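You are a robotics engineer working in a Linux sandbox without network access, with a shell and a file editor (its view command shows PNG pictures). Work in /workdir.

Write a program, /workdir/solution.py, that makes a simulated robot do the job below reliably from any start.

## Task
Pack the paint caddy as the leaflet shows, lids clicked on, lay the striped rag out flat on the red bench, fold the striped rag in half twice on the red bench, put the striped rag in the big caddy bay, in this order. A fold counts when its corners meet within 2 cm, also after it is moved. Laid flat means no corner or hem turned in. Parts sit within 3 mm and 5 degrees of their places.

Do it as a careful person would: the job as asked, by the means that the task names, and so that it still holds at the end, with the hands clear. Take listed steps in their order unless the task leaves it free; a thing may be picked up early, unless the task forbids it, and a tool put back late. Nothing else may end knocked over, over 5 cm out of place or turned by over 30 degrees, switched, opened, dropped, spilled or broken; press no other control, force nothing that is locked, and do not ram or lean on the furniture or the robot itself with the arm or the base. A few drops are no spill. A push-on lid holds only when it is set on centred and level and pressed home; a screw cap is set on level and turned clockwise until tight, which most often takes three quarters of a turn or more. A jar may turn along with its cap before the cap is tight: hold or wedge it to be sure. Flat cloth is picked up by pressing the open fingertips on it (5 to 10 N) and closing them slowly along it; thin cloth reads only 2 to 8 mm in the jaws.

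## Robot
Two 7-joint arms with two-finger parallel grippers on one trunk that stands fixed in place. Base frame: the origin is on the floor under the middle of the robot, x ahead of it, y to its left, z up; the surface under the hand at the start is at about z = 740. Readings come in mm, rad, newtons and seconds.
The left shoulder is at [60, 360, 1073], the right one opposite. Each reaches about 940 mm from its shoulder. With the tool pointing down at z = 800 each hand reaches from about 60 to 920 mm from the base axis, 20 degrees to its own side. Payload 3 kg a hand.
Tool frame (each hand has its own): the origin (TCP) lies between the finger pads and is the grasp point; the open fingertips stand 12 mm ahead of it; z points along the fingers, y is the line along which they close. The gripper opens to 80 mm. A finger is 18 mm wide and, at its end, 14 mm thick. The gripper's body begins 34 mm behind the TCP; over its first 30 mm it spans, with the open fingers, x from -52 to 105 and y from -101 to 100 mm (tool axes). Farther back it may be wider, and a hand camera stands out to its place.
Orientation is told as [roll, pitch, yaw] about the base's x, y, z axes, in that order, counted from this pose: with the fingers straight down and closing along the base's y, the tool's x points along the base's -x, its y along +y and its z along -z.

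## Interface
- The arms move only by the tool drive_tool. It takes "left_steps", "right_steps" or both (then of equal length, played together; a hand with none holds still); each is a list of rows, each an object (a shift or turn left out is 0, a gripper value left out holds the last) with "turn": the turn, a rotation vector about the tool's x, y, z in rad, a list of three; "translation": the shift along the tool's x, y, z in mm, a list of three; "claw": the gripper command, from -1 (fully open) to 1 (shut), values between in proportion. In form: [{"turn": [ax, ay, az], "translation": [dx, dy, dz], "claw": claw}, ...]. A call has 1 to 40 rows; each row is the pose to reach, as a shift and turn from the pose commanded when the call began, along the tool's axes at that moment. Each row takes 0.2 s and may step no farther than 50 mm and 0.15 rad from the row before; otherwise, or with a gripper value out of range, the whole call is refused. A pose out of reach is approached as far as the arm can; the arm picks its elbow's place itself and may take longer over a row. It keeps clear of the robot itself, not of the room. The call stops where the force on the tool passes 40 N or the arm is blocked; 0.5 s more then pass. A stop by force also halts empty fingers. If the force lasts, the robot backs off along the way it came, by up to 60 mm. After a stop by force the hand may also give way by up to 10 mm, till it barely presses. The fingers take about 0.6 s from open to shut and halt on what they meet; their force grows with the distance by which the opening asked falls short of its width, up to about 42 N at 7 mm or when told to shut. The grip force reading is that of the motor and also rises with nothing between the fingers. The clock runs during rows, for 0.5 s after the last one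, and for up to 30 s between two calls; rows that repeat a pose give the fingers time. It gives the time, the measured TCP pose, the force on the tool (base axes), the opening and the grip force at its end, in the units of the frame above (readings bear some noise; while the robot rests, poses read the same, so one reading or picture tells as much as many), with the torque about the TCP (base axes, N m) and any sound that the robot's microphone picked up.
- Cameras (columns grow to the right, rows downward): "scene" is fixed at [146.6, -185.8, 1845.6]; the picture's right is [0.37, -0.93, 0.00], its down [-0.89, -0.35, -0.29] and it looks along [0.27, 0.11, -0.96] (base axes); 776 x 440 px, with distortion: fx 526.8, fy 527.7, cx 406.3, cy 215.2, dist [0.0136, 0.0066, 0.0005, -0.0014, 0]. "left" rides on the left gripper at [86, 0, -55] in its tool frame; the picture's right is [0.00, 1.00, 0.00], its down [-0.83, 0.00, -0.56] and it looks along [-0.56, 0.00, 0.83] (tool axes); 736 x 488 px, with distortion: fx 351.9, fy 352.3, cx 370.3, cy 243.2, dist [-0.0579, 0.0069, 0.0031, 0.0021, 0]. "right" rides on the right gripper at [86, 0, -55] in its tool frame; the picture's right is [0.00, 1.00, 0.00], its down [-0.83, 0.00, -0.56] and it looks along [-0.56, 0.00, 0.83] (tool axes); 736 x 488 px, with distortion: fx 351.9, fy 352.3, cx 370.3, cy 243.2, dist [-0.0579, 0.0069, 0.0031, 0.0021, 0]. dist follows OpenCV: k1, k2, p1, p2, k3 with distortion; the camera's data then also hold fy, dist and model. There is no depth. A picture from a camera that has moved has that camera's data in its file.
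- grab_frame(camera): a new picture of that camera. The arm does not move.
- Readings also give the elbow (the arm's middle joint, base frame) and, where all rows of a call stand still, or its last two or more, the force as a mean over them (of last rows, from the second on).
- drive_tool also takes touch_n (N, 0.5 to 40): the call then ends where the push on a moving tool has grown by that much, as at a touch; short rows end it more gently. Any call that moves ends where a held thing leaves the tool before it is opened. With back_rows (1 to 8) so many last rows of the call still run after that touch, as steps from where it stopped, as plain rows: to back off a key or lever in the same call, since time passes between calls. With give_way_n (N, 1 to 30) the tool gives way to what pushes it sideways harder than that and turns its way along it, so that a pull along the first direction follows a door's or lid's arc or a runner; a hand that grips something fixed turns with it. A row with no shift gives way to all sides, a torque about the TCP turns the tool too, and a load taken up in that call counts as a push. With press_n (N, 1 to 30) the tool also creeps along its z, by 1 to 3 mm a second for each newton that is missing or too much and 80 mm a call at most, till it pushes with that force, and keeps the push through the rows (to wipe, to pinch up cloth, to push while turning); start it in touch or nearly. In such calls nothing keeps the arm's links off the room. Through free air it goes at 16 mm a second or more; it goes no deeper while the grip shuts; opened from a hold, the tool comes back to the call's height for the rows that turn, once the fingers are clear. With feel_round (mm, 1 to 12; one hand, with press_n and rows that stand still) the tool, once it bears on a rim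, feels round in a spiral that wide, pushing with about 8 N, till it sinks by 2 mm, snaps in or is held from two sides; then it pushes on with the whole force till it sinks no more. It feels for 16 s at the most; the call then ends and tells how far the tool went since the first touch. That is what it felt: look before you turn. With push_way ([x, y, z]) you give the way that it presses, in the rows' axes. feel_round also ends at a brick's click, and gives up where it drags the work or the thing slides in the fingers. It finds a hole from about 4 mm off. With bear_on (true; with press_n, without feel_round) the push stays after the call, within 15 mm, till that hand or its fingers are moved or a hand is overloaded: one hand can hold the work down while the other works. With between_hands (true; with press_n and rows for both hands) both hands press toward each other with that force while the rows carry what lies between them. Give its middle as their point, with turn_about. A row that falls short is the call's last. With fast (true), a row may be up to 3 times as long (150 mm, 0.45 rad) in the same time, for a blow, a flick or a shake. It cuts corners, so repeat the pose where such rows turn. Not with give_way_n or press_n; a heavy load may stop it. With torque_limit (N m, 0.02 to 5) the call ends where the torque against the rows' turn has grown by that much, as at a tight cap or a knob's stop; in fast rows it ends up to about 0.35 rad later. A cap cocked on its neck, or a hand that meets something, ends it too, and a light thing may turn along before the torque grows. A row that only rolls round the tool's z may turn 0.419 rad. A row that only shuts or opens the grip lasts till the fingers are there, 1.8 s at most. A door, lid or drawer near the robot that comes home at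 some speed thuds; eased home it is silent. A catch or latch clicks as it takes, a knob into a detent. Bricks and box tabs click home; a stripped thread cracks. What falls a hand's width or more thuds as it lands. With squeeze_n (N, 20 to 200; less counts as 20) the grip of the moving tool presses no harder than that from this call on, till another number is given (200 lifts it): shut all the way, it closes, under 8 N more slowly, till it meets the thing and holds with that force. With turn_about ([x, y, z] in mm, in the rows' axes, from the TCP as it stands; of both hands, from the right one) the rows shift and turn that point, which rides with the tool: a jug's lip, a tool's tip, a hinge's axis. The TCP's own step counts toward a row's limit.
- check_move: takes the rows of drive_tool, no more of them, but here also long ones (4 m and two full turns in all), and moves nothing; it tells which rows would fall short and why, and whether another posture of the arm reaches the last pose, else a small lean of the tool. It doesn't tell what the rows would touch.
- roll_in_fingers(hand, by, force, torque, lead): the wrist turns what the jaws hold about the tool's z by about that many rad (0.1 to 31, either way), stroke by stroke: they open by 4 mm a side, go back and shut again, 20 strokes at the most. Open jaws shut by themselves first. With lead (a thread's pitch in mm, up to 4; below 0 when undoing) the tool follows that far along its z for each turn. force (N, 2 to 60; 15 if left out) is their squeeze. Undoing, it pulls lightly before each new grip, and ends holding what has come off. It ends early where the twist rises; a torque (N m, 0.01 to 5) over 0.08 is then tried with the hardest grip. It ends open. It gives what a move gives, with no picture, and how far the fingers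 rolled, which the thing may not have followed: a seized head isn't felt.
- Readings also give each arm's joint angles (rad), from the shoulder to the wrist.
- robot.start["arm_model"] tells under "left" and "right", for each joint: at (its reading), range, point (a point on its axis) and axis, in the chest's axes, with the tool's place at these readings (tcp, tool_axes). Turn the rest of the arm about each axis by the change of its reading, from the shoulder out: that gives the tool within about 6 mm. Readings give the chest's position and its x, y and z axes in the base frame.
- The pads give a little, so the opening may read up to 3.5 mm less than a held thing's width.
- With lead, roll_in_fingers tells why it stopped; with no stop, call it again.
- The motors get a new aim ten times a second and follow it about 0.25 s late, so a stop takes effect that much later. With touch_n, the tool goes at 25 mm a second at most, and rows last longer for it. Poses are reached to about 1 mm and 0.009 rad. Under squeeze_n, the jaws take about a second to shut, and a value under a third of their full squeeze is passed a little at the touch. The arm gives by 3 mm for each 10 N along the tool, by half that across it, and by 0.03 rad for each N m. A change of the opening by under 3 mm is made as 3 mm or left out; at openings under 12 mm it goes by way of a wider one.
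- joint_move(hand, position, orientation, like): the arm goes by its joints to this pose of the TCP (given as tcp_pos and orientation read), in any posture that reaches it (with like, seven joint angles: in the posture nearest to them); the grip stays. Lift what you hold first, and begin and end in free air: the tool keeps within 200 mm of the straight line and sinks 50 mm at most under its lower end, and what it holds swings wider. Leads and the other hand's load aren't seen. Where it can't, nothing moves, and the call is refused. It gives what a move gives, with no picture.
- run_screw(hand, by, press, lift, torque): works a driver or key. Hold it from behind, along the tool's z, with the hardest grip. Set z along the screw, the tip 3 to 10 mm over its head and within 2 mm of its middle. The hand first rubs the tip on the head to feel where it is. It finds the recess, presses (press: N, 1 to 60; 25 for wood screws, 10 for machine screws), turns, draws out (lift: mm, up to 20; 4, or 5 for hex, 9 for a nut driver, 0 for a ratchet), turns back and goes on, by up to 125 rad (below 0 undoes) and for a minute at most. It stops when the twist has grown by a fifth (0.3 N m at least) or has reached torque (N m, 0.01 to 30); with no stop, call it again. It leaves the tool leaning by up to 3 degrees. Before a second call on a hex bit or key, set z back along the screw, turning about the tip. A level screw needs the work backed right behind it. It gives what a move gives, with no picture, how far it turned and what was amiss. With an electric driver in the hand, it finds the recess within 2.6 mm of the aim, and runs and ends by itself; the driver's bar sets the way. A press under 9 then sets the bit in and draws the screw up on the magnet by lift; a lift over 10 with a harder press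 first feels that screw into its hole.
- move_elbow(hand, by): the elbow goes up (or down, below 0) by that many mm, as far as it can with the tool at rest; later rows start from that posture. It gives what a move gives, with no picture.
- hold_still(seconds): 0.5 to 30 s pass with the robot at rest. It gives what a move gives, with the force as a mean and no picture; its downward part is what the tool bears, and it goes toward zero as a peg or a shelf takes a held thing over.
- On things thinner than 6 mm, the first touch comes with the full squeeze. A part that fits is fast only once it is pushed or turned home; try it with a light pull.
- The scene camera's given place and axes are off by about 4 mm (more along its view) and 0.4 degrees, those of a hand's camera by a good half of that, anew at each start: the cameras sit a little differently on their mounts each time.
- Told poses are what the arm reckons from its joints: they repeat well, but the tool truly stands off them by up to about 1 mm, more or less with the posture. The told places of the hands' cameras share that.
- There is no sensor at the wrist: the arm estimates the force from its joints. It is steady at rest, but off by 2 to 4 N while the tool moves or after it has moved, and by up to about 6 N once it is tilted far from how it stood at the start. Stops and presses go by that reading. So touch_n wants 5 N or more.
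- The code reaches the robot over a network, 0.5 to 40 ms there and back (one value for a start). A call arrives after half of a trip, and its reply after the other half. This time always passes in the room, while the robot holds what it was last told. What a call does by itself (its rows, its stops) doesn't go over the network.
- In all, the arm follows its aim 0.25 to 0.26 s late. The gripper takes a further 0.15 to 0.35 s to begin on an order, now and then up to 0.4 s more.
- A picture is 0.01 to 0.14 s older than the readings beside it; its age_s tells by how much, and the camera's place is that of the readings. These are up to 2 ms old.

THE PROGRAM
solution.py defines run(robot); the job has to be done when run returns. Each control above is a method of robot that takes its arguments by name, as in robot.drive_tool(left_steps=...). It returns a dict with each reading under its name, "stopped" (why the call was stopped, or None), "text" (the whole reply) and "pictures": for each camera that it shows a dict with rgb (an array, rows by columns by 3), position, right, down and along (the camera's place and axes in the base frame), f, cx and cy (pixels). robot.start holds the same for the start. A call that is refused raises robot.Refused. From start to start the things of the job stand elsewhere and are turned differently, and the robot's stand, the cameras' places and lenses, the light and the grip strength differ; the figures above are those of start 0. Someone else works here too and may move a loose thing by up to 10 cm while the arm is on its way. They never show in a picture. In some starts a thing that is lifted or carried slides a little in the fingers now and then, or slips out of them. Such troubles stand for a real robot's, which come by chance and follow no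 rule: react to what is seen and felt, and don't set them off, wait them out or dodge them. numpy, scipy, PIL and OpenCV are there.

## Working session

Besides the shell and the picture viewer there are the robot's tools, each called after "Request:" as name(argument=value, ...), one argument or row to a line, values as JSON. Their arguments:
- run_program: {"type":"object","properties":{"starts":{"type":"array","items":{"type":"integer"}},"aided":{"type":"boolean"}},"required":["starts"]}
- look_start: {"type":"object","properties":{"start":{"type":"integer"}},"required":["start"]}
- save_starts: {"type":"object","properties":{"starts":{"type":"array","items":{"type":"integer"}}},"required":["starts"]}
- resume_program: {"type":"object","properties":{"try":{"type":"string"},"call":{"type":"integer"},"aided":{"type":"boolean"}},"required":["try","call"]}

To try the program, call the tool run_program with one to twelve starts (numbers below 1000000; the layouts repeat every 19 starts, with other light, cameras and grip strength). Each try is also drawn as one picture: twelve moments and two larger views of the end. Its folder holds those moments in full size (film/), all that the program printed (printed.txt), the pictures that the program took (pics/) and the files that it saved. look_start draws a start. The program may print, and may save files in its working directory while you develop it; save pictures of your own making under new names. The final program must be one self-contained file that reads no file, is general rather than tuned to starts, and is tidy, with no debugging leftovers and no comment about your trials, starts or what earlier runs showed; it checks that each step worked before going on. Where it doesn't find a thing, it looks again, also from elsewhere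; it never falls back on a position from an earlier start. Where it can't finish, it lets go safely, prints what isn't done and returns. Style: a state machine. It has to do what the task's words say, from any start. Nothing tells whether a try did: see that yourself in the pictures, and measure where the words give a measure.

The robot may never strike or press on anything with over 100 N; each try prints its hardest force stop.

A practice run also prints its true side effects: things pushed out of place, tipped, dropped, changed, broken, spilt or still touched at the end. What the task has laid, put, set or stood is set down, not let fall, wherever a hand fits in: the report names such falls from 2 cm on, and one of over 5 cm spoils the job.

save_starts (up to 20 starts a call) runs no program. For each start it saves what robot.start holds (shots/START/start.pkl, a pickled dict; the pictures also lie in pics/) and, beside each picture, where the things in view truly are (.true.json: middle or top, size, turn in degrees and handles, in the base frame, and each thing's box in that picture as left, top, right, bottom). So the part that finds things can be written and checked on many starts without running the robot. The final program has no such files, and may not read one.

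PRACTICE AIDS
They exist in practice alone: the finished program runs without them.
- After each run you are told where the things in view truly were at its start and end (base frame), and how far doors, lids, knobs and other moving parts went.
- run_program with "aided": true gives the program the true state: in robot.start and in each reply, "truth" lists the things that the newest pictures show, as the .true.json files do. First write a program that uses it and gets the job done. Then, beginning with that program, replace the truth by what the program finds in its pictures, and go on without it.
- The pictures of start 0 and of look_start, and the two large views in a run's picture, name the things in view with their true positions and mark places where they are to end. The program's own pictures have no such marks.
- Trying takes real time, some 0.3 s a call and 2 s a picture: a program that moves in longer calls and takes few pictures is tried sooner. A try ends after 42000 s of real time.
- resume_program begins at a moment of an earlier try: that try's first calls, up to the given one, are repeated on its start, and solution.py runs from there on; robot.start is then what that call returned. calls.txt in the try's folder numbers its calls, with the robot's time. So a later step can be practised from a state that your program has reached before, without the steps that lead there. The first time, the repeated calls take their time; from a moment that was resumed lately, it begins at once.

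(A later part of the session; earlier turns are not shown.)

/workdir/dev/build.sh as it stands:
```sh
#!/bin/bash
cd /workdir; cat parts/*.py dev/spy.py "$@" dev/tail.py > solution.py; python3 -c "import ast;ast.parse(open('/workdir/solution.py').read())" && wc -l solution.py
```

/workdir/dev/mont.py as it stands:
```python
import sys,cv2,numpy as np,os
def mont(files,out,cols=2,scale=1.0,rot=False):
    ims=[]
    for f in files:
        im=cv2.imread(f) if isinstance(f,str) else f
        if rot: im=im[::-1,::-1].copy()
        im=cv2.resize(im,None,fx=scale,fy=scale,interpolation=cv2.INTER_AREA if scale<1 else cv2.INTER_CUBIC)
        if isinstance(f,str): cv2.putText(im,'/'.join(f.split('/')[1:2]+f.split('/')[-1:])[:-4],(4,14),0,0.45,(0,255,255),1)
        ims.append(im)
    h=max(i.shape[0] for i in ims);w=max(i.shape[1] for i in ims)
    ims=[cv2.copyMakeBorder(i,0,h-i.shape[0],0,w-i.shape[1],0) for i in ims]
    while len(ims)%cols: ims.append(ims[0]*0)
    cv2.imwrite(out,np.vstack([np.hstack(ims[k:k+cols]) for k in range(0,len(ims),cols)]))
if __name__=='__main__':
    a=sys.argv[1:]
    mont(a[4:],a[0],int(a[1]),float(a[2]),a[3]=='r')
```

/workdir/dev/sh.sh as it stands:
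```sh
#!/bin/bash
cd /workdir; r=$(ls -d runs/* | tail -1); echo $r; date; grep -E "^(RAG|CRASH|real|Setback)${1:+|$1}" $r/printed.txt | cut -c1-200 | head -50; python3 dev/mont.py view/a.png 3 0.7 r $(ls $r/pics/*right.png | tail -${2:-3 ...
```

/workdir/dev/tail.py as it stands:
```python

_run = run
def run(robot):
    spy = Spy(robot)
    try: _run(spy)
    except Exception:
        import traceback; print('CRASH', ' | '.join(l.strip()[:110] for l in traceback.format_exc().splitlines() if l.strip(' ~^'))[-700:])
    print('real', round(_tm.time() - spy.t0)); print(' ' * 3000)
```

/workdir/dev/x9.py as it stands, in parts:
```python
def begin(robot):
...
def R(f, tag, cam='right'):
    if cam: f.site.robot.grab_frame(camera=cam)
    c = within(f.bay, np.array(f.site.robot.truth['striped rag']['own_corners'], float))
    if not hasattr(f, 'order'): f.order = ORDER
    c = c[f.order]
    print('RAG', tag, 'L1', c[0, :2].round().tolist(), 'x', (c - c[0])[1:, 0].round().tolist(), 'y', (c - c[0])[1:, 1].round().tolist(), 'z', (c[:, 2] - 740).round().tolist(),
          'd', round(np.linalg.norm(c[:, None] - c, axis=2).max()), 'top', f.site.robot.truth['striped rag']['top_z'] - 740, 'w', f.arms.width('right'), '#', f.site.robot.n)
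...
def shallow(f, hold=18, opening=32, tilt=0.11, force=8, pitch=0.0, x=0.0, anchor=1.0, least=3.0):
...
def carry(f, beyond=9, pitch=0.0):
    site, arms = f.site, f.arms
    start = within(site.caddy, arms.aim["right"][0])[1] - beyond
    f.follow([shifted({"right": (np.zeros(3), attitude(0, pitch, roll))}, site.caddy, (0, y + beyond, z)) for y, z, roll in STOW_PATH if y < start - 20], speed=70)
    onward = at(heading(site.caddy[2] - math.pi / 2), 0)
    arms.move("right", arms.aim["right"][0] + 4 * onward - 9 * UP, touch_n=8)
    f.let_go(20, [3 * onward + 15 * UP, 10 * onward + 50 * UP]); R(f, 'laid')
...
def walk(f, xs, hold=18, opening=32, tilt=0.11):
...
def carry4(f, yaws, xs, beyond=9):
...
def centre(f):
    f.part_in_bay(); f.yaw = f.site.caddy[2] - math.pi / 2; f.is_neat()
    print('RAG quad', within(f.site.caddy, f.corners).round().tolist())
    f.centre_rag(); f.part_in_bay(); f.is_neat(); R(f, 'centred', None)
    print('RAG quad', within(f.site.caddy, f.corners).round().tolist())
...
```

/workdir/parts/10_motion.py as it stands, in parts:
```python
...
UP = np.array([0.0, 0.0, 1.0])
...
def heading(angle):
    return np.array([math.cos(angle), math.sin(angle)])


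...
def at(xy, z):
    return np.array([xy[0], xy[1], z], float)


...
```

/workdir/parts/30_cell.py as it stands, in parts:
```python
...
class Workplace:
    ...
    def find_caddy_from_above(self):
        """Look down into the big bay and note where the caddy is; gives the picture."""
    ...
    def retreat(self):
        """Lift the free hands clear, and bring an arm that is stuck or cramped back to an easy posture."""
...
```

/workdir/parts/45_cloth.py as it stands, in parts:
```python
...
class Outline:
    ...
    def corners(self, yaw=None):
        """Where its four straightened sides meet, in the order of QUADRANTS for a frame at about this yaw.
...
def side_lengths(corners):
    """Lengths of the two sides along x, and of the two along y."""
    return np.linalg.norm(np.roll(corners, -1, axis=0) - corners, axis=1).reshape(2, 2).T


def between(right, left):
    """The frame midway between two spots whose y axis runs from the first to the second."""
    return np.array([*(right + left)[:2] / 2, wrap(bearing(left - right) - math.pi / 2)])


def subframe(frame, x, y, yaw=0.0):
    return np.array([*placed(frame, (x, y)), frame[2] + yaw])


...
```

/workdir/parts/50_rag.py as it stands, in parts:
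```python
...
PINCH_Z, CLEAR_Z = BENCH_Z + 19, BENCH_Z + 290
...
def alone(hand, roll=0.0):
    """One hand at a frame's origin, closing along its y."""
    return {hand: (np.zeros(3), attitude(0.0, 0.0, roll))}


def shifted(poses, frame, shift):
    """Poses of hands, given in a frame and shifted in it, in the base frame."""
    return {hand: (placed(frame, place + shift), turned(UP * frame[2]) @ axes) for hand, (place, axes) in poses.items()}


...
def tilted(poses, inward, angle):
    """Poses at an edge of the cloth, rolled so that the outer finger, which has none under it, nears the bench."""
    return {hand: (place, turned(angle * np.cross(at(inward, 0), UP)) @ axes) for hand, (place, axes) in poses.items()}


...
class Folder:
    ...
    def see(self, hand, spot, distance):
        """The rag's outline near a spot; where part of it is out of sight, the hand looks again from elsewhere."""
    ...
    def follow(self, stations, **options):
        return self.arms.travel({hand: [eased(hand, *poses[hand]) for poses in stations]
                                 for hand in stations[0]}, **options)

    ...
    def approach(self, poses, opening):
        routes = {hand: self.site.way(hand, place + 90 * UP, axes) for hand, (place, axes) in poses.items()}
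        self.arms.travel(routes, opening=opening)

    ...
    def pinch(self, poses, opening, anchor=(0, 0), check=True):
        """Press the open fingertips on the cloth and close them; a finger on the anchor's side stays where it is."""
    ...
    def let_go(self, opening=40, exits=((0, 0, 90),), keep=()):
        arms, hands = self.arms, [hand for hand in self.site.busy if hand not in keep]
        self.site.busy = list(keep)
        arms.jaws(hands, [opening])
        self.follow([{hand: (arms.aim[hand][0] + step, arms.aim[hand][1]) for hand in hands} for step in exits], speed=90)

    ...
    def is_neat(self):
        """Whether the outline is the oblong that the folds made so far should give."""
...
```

```bash
cd /workdir; cat >> dev/x9.py <<'EOF'
def turn_up(f, inward_by=25, up=22, x=0.0):
    arms, frame = f.arms, f.crease; inward = heading(frame[2] + math.pi / 2)
    poses = shifted(alone('right'), frame, (x, 40 - 25, PINCH_Z + 3))
    f.approach(poses, 50)
    f.pinch(tilted(poses, inward, 0.06), 50, inward, check=False); R(f, 'deep')
    low = arms.aim["right"]
    f.follow([shifted(tilted({'right': low}, inward, -0.35), np.zeros(3), at(inward_by * inward, up))], speed=50); R(f, 'turned up')
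    f.follow([shifted({'right': low}, np.zeros(3), 8 * UP)], speed=50)
    f.let_go(24, [45 * UP]); R(f, 'put back')
    f.see("left", f.spot, 290); f.site.retreat(); f.is_neat()
    f.crease = subframe(between(f.corners[1], f.corners[2]), 0, 0, math.pi / 2)
    print('RAG quad', side_lengths(f.corners).round().tolist())
EOF
cat > dev/e12.py <<'EOF'
def run(robot):
    site, f, arms = begin(robot)
    turn_up(f)
    if not shallow(f): return
    carry(f, 9); site.find_caddy_from_above()
EOF
dev/build.sh dev/site.py.txt dev/x9.py dev/e12.py
```

```text
2716 solution.py
```

Request:
resume_program(
  try="042_start168",
  call=418,
  aided=true,
)

```text
start 168: the program ran to its end; ended at 641 s after 29 calls; force stops 0; side effects: none; picture: runs/057_start168/film.png
truly, at the start (base frame, mm): green sample pot middle [728.0, 128.0, 771.0], turned 36.0 degrees; blue sample pot middle [487.0, 106.0, 771.0], turned -89.0 degrees; yellow sample pot middle [514.0, 263.0, 771.0], turned -94.0 degrees; orange sample pot middle [611.0, 190.0, 771.0], turned 124.0 degrees; sash brush middle [615.0, -186.0, 748.0], turned -84.0 degrees; green pot lid middle [428.0, 211.0, 747.0], turned -63.0 degrees; blue pot lid middle [530.0, -100.0, 747.0], turned 18.0 degrees; yellow pot lid middle [624.0, 292.0, 747.0], turned 100.0 degrees; orange pot lid middle [432.0, -90.0, 747.0], turned 167.0 degrees; striped rag middle [699.0, 21.0, 758.0], its own corners [[577.0, 34.0, 741.0], [664.0, 85.0, 741.0], [828.0, 89.0, 741.0], [697.0, 5.0, 786.0]], 22% lying open; red bench top [720.0, -125.0, 740.0], turned -90.0 degrees; big caddy bay top [565.0, -331.0, 746.0], turned -90.0 degrees; paint caddy middle [565.0, -400.0, 758.0], turned -90.0 degrees
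truly, at the end (base frame, mm): striped rag middle [571.0, -4.0, 745.0], its own corners [[670.0, 74.0, 748.0], [675.0, 69.0, 741.0], [678.0, 66.0, 741.0], [656.0, 58.0, 754.0]], 26% lying open; big caddy bay top [566.0, -329.0, 746.0], turned -90.0 degrees; paint caddy middle [565.0, -398.0, 758.0], turned -90.0 degrees
```

```bash
cd /workdir; dev/sh.sh "" 6
```

```text
runs/057_start168
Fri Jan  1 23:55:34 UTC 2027
RAG before L1 [-457.0, 111.0] x [-3.0, -9.0, 2.0] y [-4.0, -7.0, -13.0] z [1.0, 1.0, 7.0, 13.0] d 18 top 21.0 w 0.0 # 3
RAG deep L1 [-460.0, 112.0] x [-3.0, -10.0, 2.0] y [-4.0, -7.0, -13.0] z [1.0, 1.0, 7.0, 13.0] d 18 top 28.0 w 9.6 # 11
RAG turned up L1 [-466.0, 111.0] x [-3.0, -10.0, 2.0] y [-3.0, -6.0, -15.0] z [1.0, 1.0, 7.0, 13.0] d 19 top 61.0 w 3.7 # 13
RAG put back L1 [-466.0, 110.0] x [-3.0, -9.0, 4.0] y [-3.0, -8.0, -17.0] z [1.0, 1.0, 7.0, 14.0] d 22 top 24.0 w 24.2 # 17
RAG quad [[152.0, 155.0], [217.0, 219.0]]
RAG pinch 18 32 0.11 8 0.0 0.0 1.0 L1 [-464.0, 113.0] x [-3.0, -8.0, 9.0] y [-3.0, -8.0, -22.0] z [1.0, 1.0, 8.0, 14.0] d 27 top 31.0 w 1.9 # 26
real 143
```

View /workdir/view/a.png

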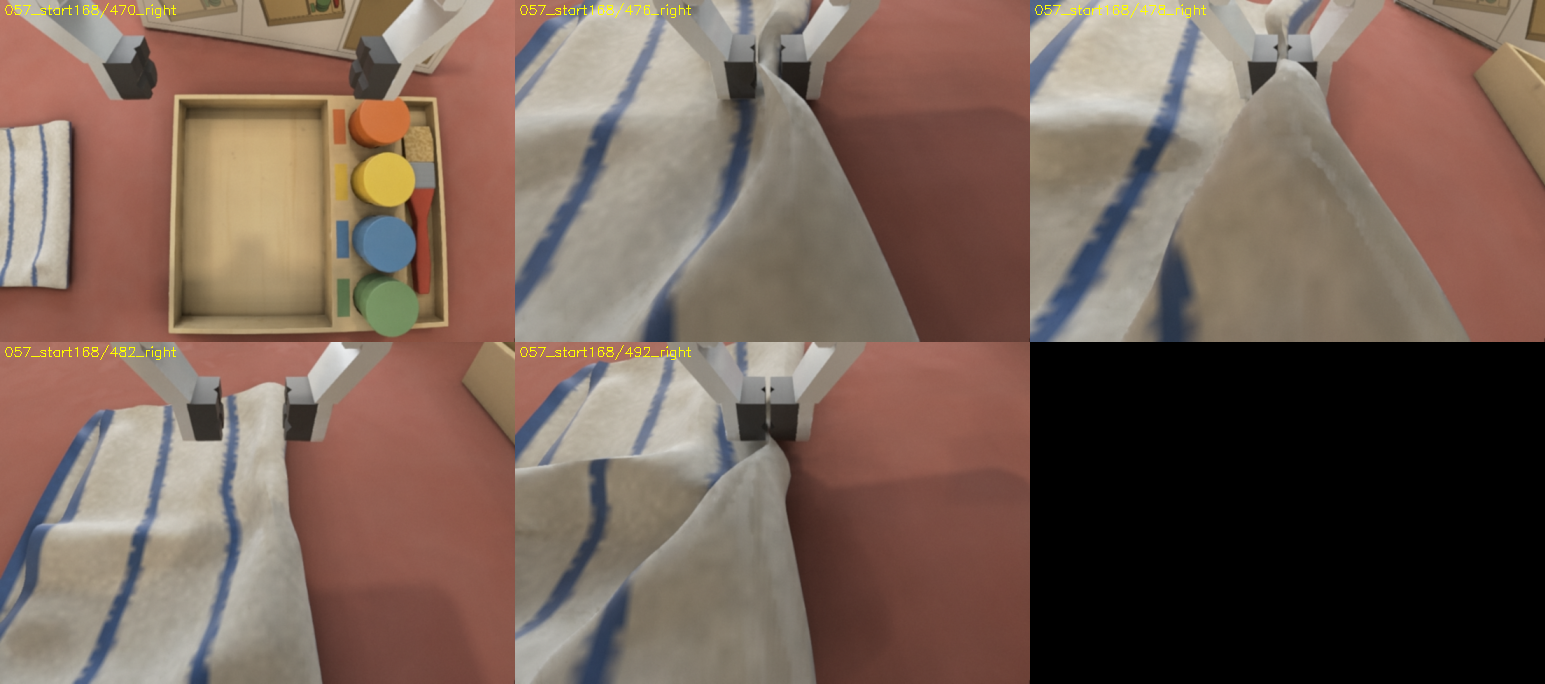

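```bash
cd /workdir; cat > dev/e12.py <<'EOF'
def run(robot):
    site, f, arms = begin(robot)
    for x in (-88, -94, -84):
        if walk(f, (x,)): break
        f.let_go(20, [30 * UP])
    else: return
    carry4(f, (0,) * 6, (0, 0, 8, 18, 25, 20))
    centre(f)
EOF
dev/build.sh dev/site.py.txt dev/x9.py dev/e12.py
```

```text
2719 solution.py
```

Request:
resume_program(
  try="042_start168",
  call=418,
  aided=true,
)

```text
start 168: the program ran to its end; ended at 641 s after 31 calls; force stops 0; side effects: none; picture: runs/058_start168/film.png
truly, at the start (base frame, mm): green sample pot middle [728.0, 128.0, 771.0], turned 36.0 degrees; blue sample pot middle [487.0, 106.0, 771.0], turned -89.0 degrees; yellow sample pot middle [514.0, 263.0, 771.0], turned -94.0 degrees; orange sample pot middle [611.0, 190.0, 771.0], turned 124.0 degrees; sash brush middle [615.0, -186.0, 748.0], turned -84.0 degrees; green pot lid middle [428.0, 211.0, 747.0], turned -63.0 degrees; blue pot lid middle [530.0, -100.0, 747.0], turned 18.0 degrees; yellow pot lid middle [624.0, 292.0, 747.0], turned 100.0 degrees; orange pot lid middle [432.0, -90.0, 747.0], turned 167.0 degrees; striped rag middle [699.0, 21.0, 758.0], its own corners [[577.0, 34.0, 741.0], [664.0, 85.0, 741.0], [828.0, 89.0, 741.0], [697.0, 5.0, 786.0]], 22% lying open; red bench top [720.0, -125.0, 740.0], turned -90.0 degrees; big caddy bay top [565.0, -331.0, 746.0], turned -90.0 degrees; paint caddy middle [565.0, -400.0, 758.0], turned -90.0 degrees
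truly, at the end (base frame, mm): green sample pot middle [465.0, -474.0, 777.0], turned 34.0 degrees; blue sample pot middle [531.0, -472.0, 777.0], turned -89.0 degrees; yellow sample pot middle [600.0, -475.0, 777.0], turned -98.0 degrees; orange sample pot middle [668.0, -474.0, 777.0], turned 124.0 degrees; sash brush middle [565.0, -537.0, 768.0], turned -90.0 degrees; green pot lid middle [465.0, -474.0, 806.0], turned -63.0 degrees; blue pot lid middle [531.0, -472.0, 806.0], turned 18.0 degrees; yellow pot lid middle [600.0, -475.0, 806.0], turned 100.0 degrees; orange pot lid middle [668.0, -474.0, 806.0], turned 167.0 degrees; striped rag middle [569.0, -327.0, 750.0], its own corners [[668.0, -250.0, 754.0], [670.0, -253.0, 748.0], [672.0, -254.0, 747.0], [667.0, -266.0, 759.0]], 26% lying open; big caddy bay top [565.0, -329.0, 746.0], turned -90.0 degrees; paint caddy middle [565.0, -398.0, 758.0], turned -90.0 degrees; leaflet middle [885.0, -395.0, 873.0], turned -99.0 degrees
```

```bash
cd /workdir; dev/sh.sh "" 6
```

```text
runs/058_start168
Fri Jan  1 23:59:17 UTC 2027
RAG before L1 [-457.0, 111.0] x [-3.0, -9.0, 2.0] y [-4.0, -7.0, -13.0] z [1.0, 1.0, 7.0, 13.0] d 18 top 21.0 w 0.0 # 3
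RAG walk -88 L1 [-455.0, 108.0] x [-3.0, -9.0, 2.0] y [-3.0, -6.0, -13.0] z [1.0, 1.0, 7.0, 13.0] d 18 top 20.0 w 4.3 # 12
RAG half L1 [-361.0, 24.0] x [-1.0, -5.0, 8.0] y [-4.0, -10.0, -10.0] z [1.0, 1.0, 7.0, 13.0] d 18 top 69.0 w 4.0 # 14
RAG in L1 [-198.0, 26.0] x [1.0, -2.0, 15.0] y [-4.0, -9.0, -2.0] z [45.0, 46.0, 53.0, 63.0] d 24 top 63.0 w 4.0 # 16
RAG laid L1 [-189.0, 32.0] x [0.0, -1.0, 19.0] y [-3.0, -7.0, 1.0] z [58.0, 58.0, 66.0, 69.0] d 22 top 69.0 w 20.1 # 20
RAG bay L1 [-189.0, 32.0] x [0.0, -1.0, 19.0] y [-3.0, -7.0, 1.0] z [58.0, 58.0, 66.0, 69.0] d 22 top 69.0 w 80.0 # 22
RAG quad [[-158.0, 107.0], [-78.0, -20.0], [111.0, 85.0], [30.0, 216.0]]
RAG centred L1 [-144.0, 107.0] x [-1.0, -4.0, 12.0] y [-2.0, -4.0, -5.0] z [7.0, 8.0, 14.0, 19.0] d 18 top 26.0 w 80.0 # 31
RAG quad [[-110.0, 143.0], [-105.0, -6.0], [113.0, -3.0], [105.0, 151.0]]
real 127
```

View /workdir/view/a.png

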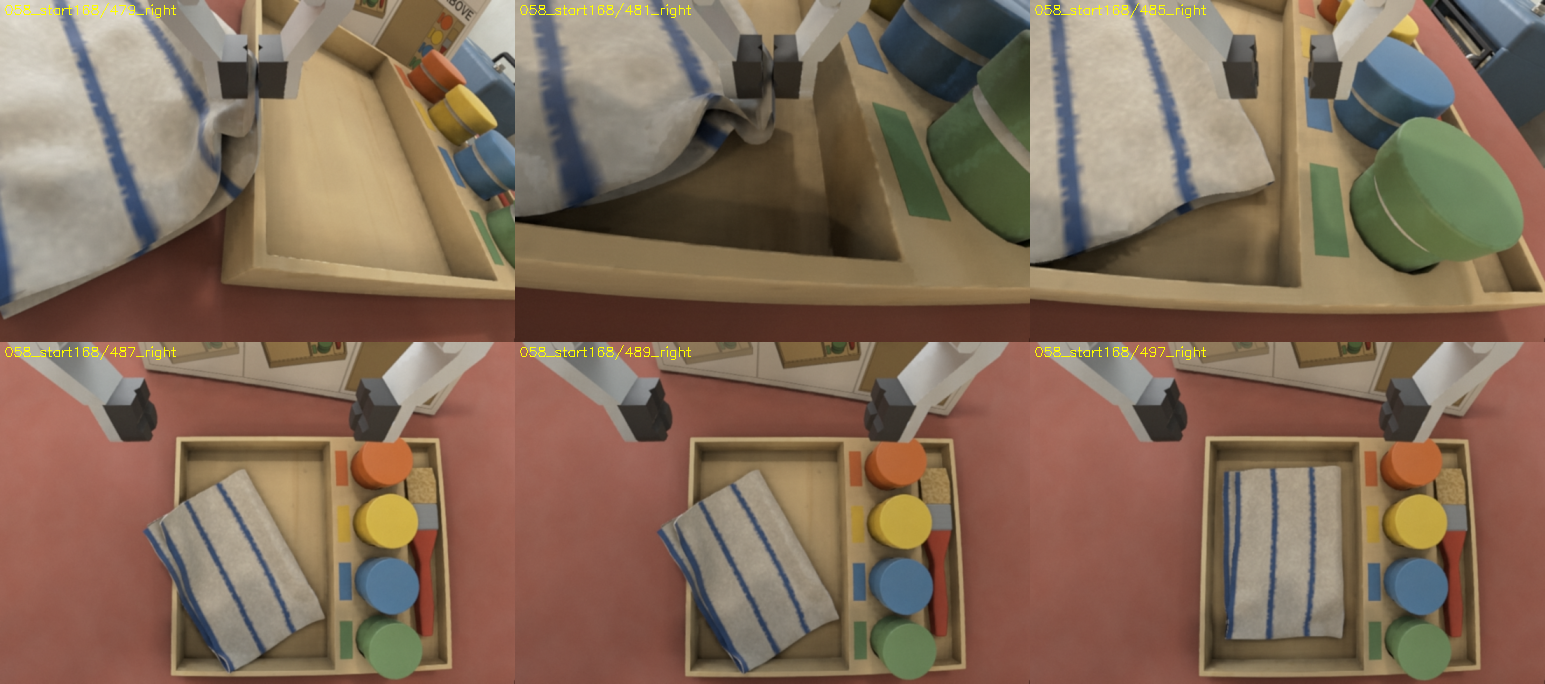

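```bash
cd /workdir; grep -nE "^(==|Setback|Not done)" runs/042_start163/printed.txt | head -60 | cut -c1-120 | awk '{printf "%s | ", $0} END {print ""}'; echo; grep -nE "^(==|QUAD|RAG staged|Setback)" runs/042_start157/printed.txt | tail -32 | head -14 | cut -c1-200
```

```text
1:== SURVEY None 0 | 20:== CHOOSE None 56 | 21:== PICK ('pot', 'green') 56 | 28:== SET_DOWN ('pot', 'green') 66 | 35:== PICK ('pot', 'green') 75 | 42:== SEAT_POT ('pot', 'green') 84 | 44:Setback in SEAT_POT: the move was stopped (stopped in row 5 (right hand): the held thing left the tool; the commanded | 45:== RECOVER ('pot', 'green') 85 | 47:== SURVEY ('pot', 'green') 86 | 54:== CHOOSE ('pot', 'green') 97 | 55:== SEARCH ('pot', 'green') 97 | 71:== PICK ('pot', 'green') 117 | 78:== SEAT_POT ('pot', 'green') 127 | 86:== CHOOSE ('pot', 'green') 139 | 87:== PICK ('pot', 'yellow') 139 | 94:== SET_DOWN ('pot', 'yellow') 147 | 101:== PICK ('pot', 'yellow') 158 | 108:== SEAT_POT ('pot', 'yellow') 166 | 116:== CHOOSE ('pot', 'yellow') 179 | 117:== PICK ('pot', 'orange') 179 | 124:== SET_DOWN ('pot', 'orange') 188 | 131:== PICK ('pot', 'orange') 199 | 138:== SEAT_POT ('pot', 'orange') 207 | 147:== CHOOSE ('pot', 'orange') 221 | 148:== PICK ('pot', 'blue') 221 | 155:== SET_DOWN ('pot', 'blue') 229 | 162:== PICK ('pot', 'blue') 239 | 169:== SEAT_POT ('pot', 'blue') 248 | 177:== CHOOSE ('pot', 'blue') 261 | 178:== PICK ('lid', 'green') 261 | 185:== FIT_LID ('lid', 'green') 271 | 192:== CHOOSE ('lid', 'green') 285 | 193:== PICK ('lid', 'blue') 285 | 200:== FIT_LID ('lid', 'blue') 292 | 212:== CHOOSE ('lid', 'blue') 315 | 213:== PICK ('lid', 'orange') 315 | 220:== FIT_LID ('lid', 'orange') 322 | 229:== CHOOSE ('lid', 'orange') 341 | 230:== PICK ('lid', 'yellow') 341 | 237:== SET_DOWN ('lid', 'yellow') 347 |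 244:== PICK ('lid', 'yellow') 361 | 251:== FIT_LID ('lid', 'yellow') 369 | 258:Setback in FIT_LID: the move was stopped (stopped in row 3 (right hand): the force on the tool passed its limit at 5 | 259:== RECOVER ('lid', 'yellow') 383 | 261:== SET_DOWN ('lid', 'yellow') 384 | 263:Setback in SET_DOWN: the move was stopped (stopped in row 11 (right hand): the force on the tool passed its limit at | 264:== RECOVER ('lid', 'yellow') 389 | 266:== SET_DOWN ('lid', 'yellow') 391 | 268:Setback in SET_DOWN: the move was stopped (stopped in row 15 (right hand): the force on the tool passed its limit at | 269:== RECOVER ('lid', 'yellow') 397 | 271:== SET_DOWN ('lid', 'yellow') 399 | 273:Setback in SET_DOWN: the move was stopped (stopped in row 15 (right hand): the force on the tool passed its limit at | 274:== RECOVER ('lid', 'yellow') 405 | 276:== SET_DOWN ('lid', 'yellow') 407 | 282:== PICK ('lid', 'yellow') 421 | 291:Setback in PICK: the fingers met something on their way to the yellow lid | 292:== RECOVER ('lid', 'yellow') 430 | 294:== SURVEY ('lid', 'yellow') 432 | 301:== CHOOSE ('lid', 'yellow') 441 | 302:== PICK ('lid', 'yellow') 441 | 

1695:== STOW_RAG  4757
1696:RAG staged [[-476, 89, 1], [-468, 88, 14], [-482, 89, 7], [-479, 90, 2]] 0.26 21.0 w [79.6, 0.0] # 1292
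1697:== TURN_RAG  4757
1703:== READ_RAG  4769
1706:QUAD 2 True [[152.0, 158.0], [223.0, 217.0]] [3.0, 2.0, 4.0, 2.0] 1.0 [16.0, 16.0, 17.0, 14.0]
1708:== STOW_RAG  4772
1709:RAG staged [[-476, 89, 1], [-468, 88, 14], [-482, 89, 7], [-479, 90, 2]] 0.26 21.0 w [79.6, 0.0] # 1299
1710:== TURN_RAG  4772
1716:== READ_RAG  4784
1719:QUAD 2 True [[152.0, 158.0], [223.0, 217.0]] [3.0, 3.0, 3.0, 1.0] 0.999 [13.0, 16.0, 14.0, 13.0]
1721:== STOW_RAG  4787
1722:RAG staged [[-476, 89, 1], [-468, 88, 14], [-482, 89, 7], [-479, 90, 2]] 0.26 21.0 w [79.6, 0.0] # 1306
1723:== TURN_RAG  4787
1729:== READ_RAG  4798
```

```bash
cd /workdir; sed -n 1,330p parts/40_pack.py
```

```text
# ---------------------------------------------------------------- packing the caddy

PARTS = [(kind, paint) for kind in SIZES for paint in PAINTS] + [("brush", None)]
GRIP_POINT = {"pot": np.array([0, 0, 16.0]), "lid": np.array([0, 0, 6.5]), "brush": np.array([-22, 0, 7.5])}
GRIP_WIDTH = {"pot": 52.0, "lid": 58.0, "brush": 16.0}
OPEN_WIDTH = {"pot": JAW, "lid": JAW, "brush": 44.0}
LEANS = (0.0, 0.1, -0.1, 0.2, -0.2, 0.3, -0.3, 0.4, -0.4, 0.5)
SPIRAL = [(0, 0), (0, 0), (1.8, 0), (-1.8, 0), (0, 1.8), (0, -1.8), (3.5, 0), (-3.5, 0)]


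def title(name):
    return " ".join(word for word in name[::-1] if word)


def tool_for(load, middle, yaw, axis=UP):
    """The tool's pose that brings a held thing's middle to a place, and its axis to a direction."""
    axes = attitude(yaw)
    now = axes @ load.axes[:, 2]
    axes = turned(unit(np.cross(now, axis)) * math.acos(np.clip(now @ axis, -1, 1))) @ axes
    return middle - axes @ load.middle, axes


def on_its_side(kind, paint, middle, yaw):
    return Thing(kind, paint, middle, turned(UP * yaw) @ turned([0, math.pi / 2, 0]))


class Packer:
    """The states that put pots, lids and brush into the caddy, in the leaflet's order."""

    def __init__(self, site):
        self.site, self.arms = site, site.arms
        self.name = self.hand = self.load = None
        self.surveys = itertools.count()
        self.doubtful = set()
        self.tried = []

    # -- finding things

    def spot(self, views, name, middle, reach):
        """A thing that stands as it should, near this place in some pictures."""
        kind, paint = name
        if kind == "brush":
            z = self.site.ground(middle) if reach < 200 else BENCH_Z
            pose, score = find_pattern(views, BRUSH_PATTERN, z + 14, middle, reach)
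            return Thing(kind, paint, at(pose, z + 8), turned(UP * pose[2])) if score > 0.45 else None
        best, top, z = None, 0.5 if kind == "pot" else 0.62, BENCH_Z + 0.7 * SIZES[kind][1]
        for view, xy in [(view, xy) for view in views for xy in paint_spots(view, paint, z, middle, reach)]:
            if not self.site.on_bench(xy, -10) or best and norm(best.middle[:2] - xy) < 25:
                continue
            fits, ground = {}, self.site.ground(xy)
            for shape, (_, height) in SIZES.items():
                guess = view.onto(view.project(at(xy, z)), ground + 0.7 * height)[0]
                guess = Thing(shape, paint, at(guess, ground + height / 2))
                whole = [v for v in views if v is view or (v.classes_at(guess.outline()) != HIDDEN).mean() > 0.9]
                likeness = Likeness(whole, guess, 66, 2.0)
                thing, score = likeness.fit(guess, shifts(8, *LEVEL), 4)
                fits[shape] = score / len(whole), likeness.quality(thing), thing
            score, quality, thing = fits[kind]
            if score >= max(fit[0] for fit in fits.values()) and quality > top:
                best, top = thing, quality
        return best

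    def hide_packed(self, view):
        for name in self.site.packed:
            view.hide(self.site.goal(name).outline())
        for x, _ in HOLES.values():
            view.hide(placed(self.site.caddy, [at(xy, CADDY_TOP) for xy in patch(x - 25, x + 25, -48, -26, 2, 2)]))
        return view

    def overviews(self, count):
        return [view for _ in range(count) for view in self.site.overview(next(self.surveys))]

    def survey(self):
        site = self.site
        views = self.overviews(2)
        if not site.find_furniture(views):
            raise Setback("the bench, the caddy or the leaflet is not to be seen")
        wanted = [name for name in PARTS if name not in site.packed]
        site.things = {name: thing for name in wanted if (thing := self.spot(views, name, site.bench, 700))}
        self.doubtful |= set(wanted) - set(site.things)
        site.map_bench(views)
        for hand in HANDS[::-1]:
            if hand not in site.mounts:
                site.calibrate_camera(hand)
        return State.CHOOSE

    def choose(self):
        site = self.site
        left = [name for name in PARTS if name not in site.packed]
        if not left:
            return State.CHECK_CADDY
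        step = [name for name in left if name[0] == left[0][0]]

        def order(name):
            if name in self.doubtful:
                return -1.0
            if 0.0 not in self.leans_at_goal(name):
                return 0.0
            return norm(site.things[name].middle - SHOULDER["right"])

        self.name = min(step, key=order)
        return State.SEARCH if self.name in self.doubtful else State.PICK

    def likely_spots(self, views):
        """A few places, well apart, where the thing may lie; first those on which the pictures agree best."""
        site, (kind, paint), z = self.site, self.name, BENCH_Z + 22

        def paint_shown(xy):
            seen = np.array([view.classes_at(Grid(xy, 32, 2.0).level(z)) for view in views])
            return (seen == PAINTS[paint]).sum() / ((seen != HIDDEN).sum() + seen[0].size)

        if kind == "brush":
            poses = [find_pattern([view], BRUSH_PATTERN, z + 6, site.bench, 700) for view in views]
            seeds = [(score, pose[:2]) for pose, score in poses]
        else:
            seeds = [(paint_shown(xy), xy) for view in views for xy in paint_spots(view, paint, z, site.bench, 700)]
        spots = []
        for _, xy in sorted(seeds, key=lambda seed: -seed[0]):
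            if site.on_bench(xy, -5) and all(norm(xy - spot) > 45 for spot in spots):
                spots.append(xy)
        return spots[:3]

    def search(self):
        """Find a thing that was dropped or lost from sight, however it lies."""
        site, kind = self.site, self.name[0]
        others = [thing for name, thing in site.things.items() if name != self.name and name not in self.doubtful]

        def blanked(view):
            for other in others:
                view.hide(other.outline())
            return self.hide_packed(view)

        for xy in self.likely_spots([blanked(view) for view in self.overviews(3)]):
            hand = min(HANDS, key=lambda h: abs(stretch(h, at(xy, BENCH_Z)) - 380))
            outward = bearing(xy - SHOULDER[hand][:2])
            views = [blanked(site.look_at(hand, at(xy, BENCH_Z + 28), 290, attitude(outward, pitch, roll)))
                     for pitch, roll in ((0.75, 0.5), (0.75, -0.5), (0.05, 0.0))]
            thing = self.brush_as_it_lies(views, xy) if kind == "brush" else self.round_as_it_lies(views, xy)
            if thing:
                site.things[self.name] = thing
                self.doubtful.discard(self.name)
                goal = site.goal(self.name)
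                if kind == "brush" and self.in_slot(thing):
                    return State.TRIM_BRUSH
                if kind == "pot" and norm(thing.middle - goal.middle) < 4 and thing.tilt < 0.1:
                    return self.packed()
                return State.NUDGE if norm(self.off_the_wall(thing)) > 10 and len(self.tried) < 6 else State.PICK
        raise Setback(f"the {title(self.name)} is not to be seen")

    def round_as_it_lies(self, views, xy):
        kind, paint = self.name
        (radius, height), ground = SIZES[kind], self.site.ground(xy)
        standing = Thing(kind, paint, at(xy, ground + height / 2))
        guesses = [standing] + [on_its_side(kind, paint, at(xy, ground + radius), k * math.pi / 4) for k in range(8)]
        if kind == "pot":
            guesses.append(standing.moved(np.zeros(3), [math.pi, 0, 0]))
        likeness = Likeness(views, standing, 85, 2.5)
        thing, _ = max((likeness.fit(guess, shifts(12, *np.eye(3)) + turns(0.3, *np.eye(3)), 3) for guess in guesses),
                       key=lambda fit: fit[1])
        likeness = Likeness(views, thing, 56, 1.2)
        thing, _ = likeness.fit(thing, shifts(3, *np.eye(3)) + turns(0.08, *np.eye(3)), 3)
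        if likeness.quality(thing) < 0.55:
            return None
        axis = thing.axes[:, 2] * (-1 if kind == "lid" and thing.axes[2, 2] < 0 else 1)
        tilt = math.acos(np.clip(axis[2], -1, 1))
        resting = round(tilt / (math.pi / 2)) * math.pi / 2
        tilt = resting if abs(tilt - resting) < 0.15 else tilt
        return Thing(kind, paint, thing.middle, turned(UP * bearing(axis)) @ turned([0, tilt, 0]))

    @staticmethod
    def brush_as_it_lies(views, xy):
        def score(change):
            trial = thing.moved(change[:3], change[3:])
            return sum(weight * table[view.classes_at(trial.middle + np.column_stack(
                [points, np.full(len(points), 6.0)]) @ trial.axes.T)].mean()
                       for view in views for points, table, weight in BRUSH_PATTERN)

        (pose, _), z = max(((find_pattern(views, BRUSH_PATTERN, z + 6, xy, 60), z)
                            for z in BENCH_Z + np.arange(8, 90, 12)), key=lambda found: found[0][1])
        thing = Thing("brush", None, at(pose, z), turned(UP * pose[2]))
        change, top = climb(score, np.zeros(6), shifts(6, *np.eye(3)) + turns(0.12, UP, thing.axes[:, 1]), 4)
        whole = len(views) * sum(weight for _, _, weight in BRUSH_PATTERN)
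        return thing.moved(change[:3], change[3:]) if top > 0.45 * whole else None

    def in_slot(self, brush):
        goal = self.site.goal(brush.name)
        off = (brush.middle - goal.middle) @ goal.axes
        return abs(off[1]) < 9 and abs(off[2]) < 6 and brush.axes[:, 0] @ goal.axes[:, 0] > 0.985

    def off_the_wall(self, thing):
        """The shift that makes room for the fingers round a thing that has fallen into the big bay."""
        caddy = self.site.caddy
        if self.site.ground(thing.middle) != CADDY_FLOOR or thing.kind == "pot" and thing.tilt < 0.7:
            return np.zeros(3)
        local, free = within(caddy, thing.middle[:2]) - BAY_MIDDLE, BAY_HALF - (70, 82)
        return at(placed(caddy, BAY_MIDDLE + np.clip(local, -free, free)) - thing.middle[:2], 0)

    def nudge(self):
        """Slide a thing under the fingertips away from the walls of the big bay."""
        site, arms, thing = self.site, self.arms, self.site.things[self.name]
        axes = attitude(site.caddy[2], 0.0, -0.2)
        place = at(thing.middle, thing.outline()[:, 2].max()) - TIP * axes[:, 2]
        self.tried.append(("right", place, axes))
        self.doubtful.add(self.name)
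        site.go("right", site.lifted(place + 10 * UP, axes, 0), axes, opening=0)
        if not arms.move("right", at(place, CADDY_FLOOR + 16), touch_n=5):
            raise Setback(f"the {title(self.name)} is not under the fingers")
        arms.move("right", arms.aim["right"][0] + self.off_the_wall(thing), speed=30, press_n=5)
        arms.move("right", arms.aim["right"][0] + 60 * UP)
        return State.SEARCH

    # -- planning grips

    def leans_at_goal(self, name):
        """The leans of the right hand with which it can put a thing in its place."""
        goal = self.site.goal(name)
        place = goal.middle + goal.axes @ GRIP_POINT[name[0]]
        leans = [lean for lean in LEANS if all(
            in_reach("right", place + UP * rise, attitude(self.site.caddy[2], lean)) for rise in (0, 40, 90))]
        return [lean for lean in leans if abs(lean - leans[0]) < 0.11]

    def best_grip(self, hand, thing, leans, spare=0.0):
        """The clearest pose in which a hand can take a thing, leaning by one of these angles."""
        points = self.site.obstacles(thing.name)
        points = np.vstack([points[np.linalg.norm((points - thing.middle)[:, :2], axis=1) < 260], np.zeros(3)])
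        opening, best, top = OPEN_WIDTH[thing.kind], None, -np.inf
        spins = (0.0,) if thing.kind == "brush" else np.arange(32) * math.pi / 16
        for lean in leans:
            for spin in spins:
                axes = thing.axes @ attitude(spin, lean)
                place = thing.middle + thing.axes @ (GRIP_POINT[thing.kind] * (abs(lean) < 1))
                rise = self.site.ground(thing.middle) + 2 - lowest_of_hand(place, axes, opening)
                if thing.middle[2] > self.site.ground(thing.middle) and rise > 0:
                    place = place + UP * rise
                if axes[2, 2] > -0.45 or rise > 9 and thing.middle[2] > self.site.ground(thing.middle):
                    continue
                if not (in_reach(hand, place, axes, spare) and in_reach(hand, place + 90 * UP, axes)):
                    continue
                room = clearance(place, axes, opening, points)
                merit = min(room, 12) - 30 * abs(lean) - 3 * abs(angles(hand, place, axes)[0][0])
                merit -= 8 * sum(h == hand and norm(p - place) < 25 and norm(turn_between(a, axes)) < 0.4
                                 for h, p, a in self.tried)
                if merit > top and (room > 0 or thing.tilt < 0.7 or abs(lean) > 1):
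                    best, top = (place, axes), merit
        return best

    def plan(self, thing):
        """Which hand takes a thing and how, and whether it can go straight to its place from there."""
        failures = sum(hand == "right" and norm(place - thing.middle) < 45 for hand, place, _ in self.tried)
        nearer = sorted(HANDS, key=lambda hand: stretch(hand, thing.middle))
        if thing.tilt < 0.7 and thing.middle[1] < 260 and (failures < 2 or nearer[0] == "right"):
            grip = self.best_grip("right", thing, self.leans_at_goal(thing.name), 15)
            if grip:
                return "right", grip, True
        reverse = Thing(thing.kind, thing.paint, thing.middle - 44 * thing.axes[:, 0], thing.axes @ turned(UP * math.pi))
        ways = [(thing, LEANS), (thing, (-0.55, -0.65)), (thing, (-1.57, -1.3, -1.1, -2.1, -2.5, -2.6))]
        for shape, leans in [(thing, LEANS), (reverse, LEANS)] if thing.kind == "brush" else ways:
            for hand in nearer:
                grip = self.best_grip(hand, shape, leans)
                if grip and (grip[1][2, 2] < -0.9 or self.arms.allows(hand, self.site.way(hand, *grip))):
                    return hand, grip, False
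        raise Setback(f"the {title(thing.name)} is out of reach")

    # -- taking and carrying

    def pick(self):
        site, arms, name = self.site, self.arms, self.name
        kind = name[0]
        for _ in range(5):
            thing = site.things[name]
            hand, (place, axes), direct = self.plan(thing)
            rise = thing.outline()[:, 2].max() + 16 + TIP - place[2] + (45 if kind == "brush" else 0)
            self.tried.append((hand, place, axes))
            site.go(hand, site.lifted(place + UP * rise, axes, OPEN_WIDTH[kind]), axes, opening=OPEN_WIDTH[kind])
            seen = self.see_again(hand, thing)
            if seen is None:
                self.tried.pop()
                self.look_around(hand, thing)
                continue
            site.things[name] = seen
            turn = seen.axes @ thing.axes.T
            place, axes = seen.middle + turn @ (place - thing.middle), turn @ axes
            arms.move(hand, site.lifted(at(place, seen.outline()[:, 2].max() + 4 + TIP), axes, OPEN_WIDTH[kind]), axes)
            if arms.move(hand, place, touch_n=9) and arms.place(hand)[2] > place[2] + 4:
                raise Setback(f"the fingers met something on their way to the {title(name)}")
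            if not self.between_fingers(hand, seen):
                self.look_around(hand, seen)
                continue
            arms.jaws([hand], [GRIP_WIDTH[kind] + 4, max(GRIP_WIDTH[kind] - 10, 0)])
            self.hand, self.load = hand, seen.held(*arms.pose(hand))
            self.load.middle[1] -= (self.load.middle + self.load.axes @ GRIP_POINT[kind])[1]
            self.check_grip()
            self.tried.pop()
            del site.things[name]
            return {"pot": State.SEAT_POT, "lid": State.FIT_LID, "brush": State.LAY_BRUSH}[kind] if direct else State.SET_DOWN
        raise Setback(f"the {title(name)} was not where it had been seen")

    def see_again(self, hand, thing):
        """The thing as a close picture shows it, if it still lies about where it did."""
        view = self.site.look(hand)
        if thing.kind == "brush":
            z, yaw = thing.middle[2], bearing(thing.axes[:, 0])
            pose, score = match_pattern([view], BRUSH_PATTERN, z + 6, thing.middle, 12,
                                        yaw + np.radians(np.arange(-5, 5.1, 0.5)), 1.0)
            if thing.tilt > 0.06:
                return thing if score > 0.2 else None
            pose, _, agreement = fit_edges(view, pose, BRUSH_EDGES + [0, 0, z, 0, 0])
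            seen = Thing("brush", None, at(pose, z), turned(UP * pose[2]))
            return seen if score > 0.45 and agreement > 0.6 and norm(seen.middle - thing.middle) < 11 else None
        likeness = Likeness([view], thing, 62, 1.6)
        seen, _ = likeness.fit(thing, shifts(4, *LEVEL), 2)
        seen, agreement = seen.snapped(view, shifts(1, *LEVEL))
        sure = likeness.quality(seen) > 0.45 and agreement > 0.35
        return seen if sure and norm(seen.middle - thing.middle) < 14 else None

    def between_fingers(self, hand, thing):
        view = self.site.look(hand)
        if thing.kind == "brush":
            handle = thing.middle + np.outer(np.linspace(-70, -10, 12), thing.axes[:, 0]) + 5 * UP
            ferrule = view.classes_at(thing.middle + np.outer([29, 32, 35], thing.axes[:, 0]) + 7 * UP)
            return (view.classes_at(handle) == RED).mean() > 0.4 or (ferrule == WHITE).any() or fit_edges(
                view, np.array([*thing.middle[:2], bearing(thing.axes[:, 0])]),
                BRUSH_EDGES + [0, 0, thing.middle[2], 0, 0])[1][1] > 10
        seen, agreement = thing.snapped(view, shifts(1, *LEVEL))
        return agreement > 0.3 and norm(seen.middle - thing.middle) < 4.5

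    def look_around(self, hand, thing):
        """Rise and look for a thing that is no longer where it was."""
```

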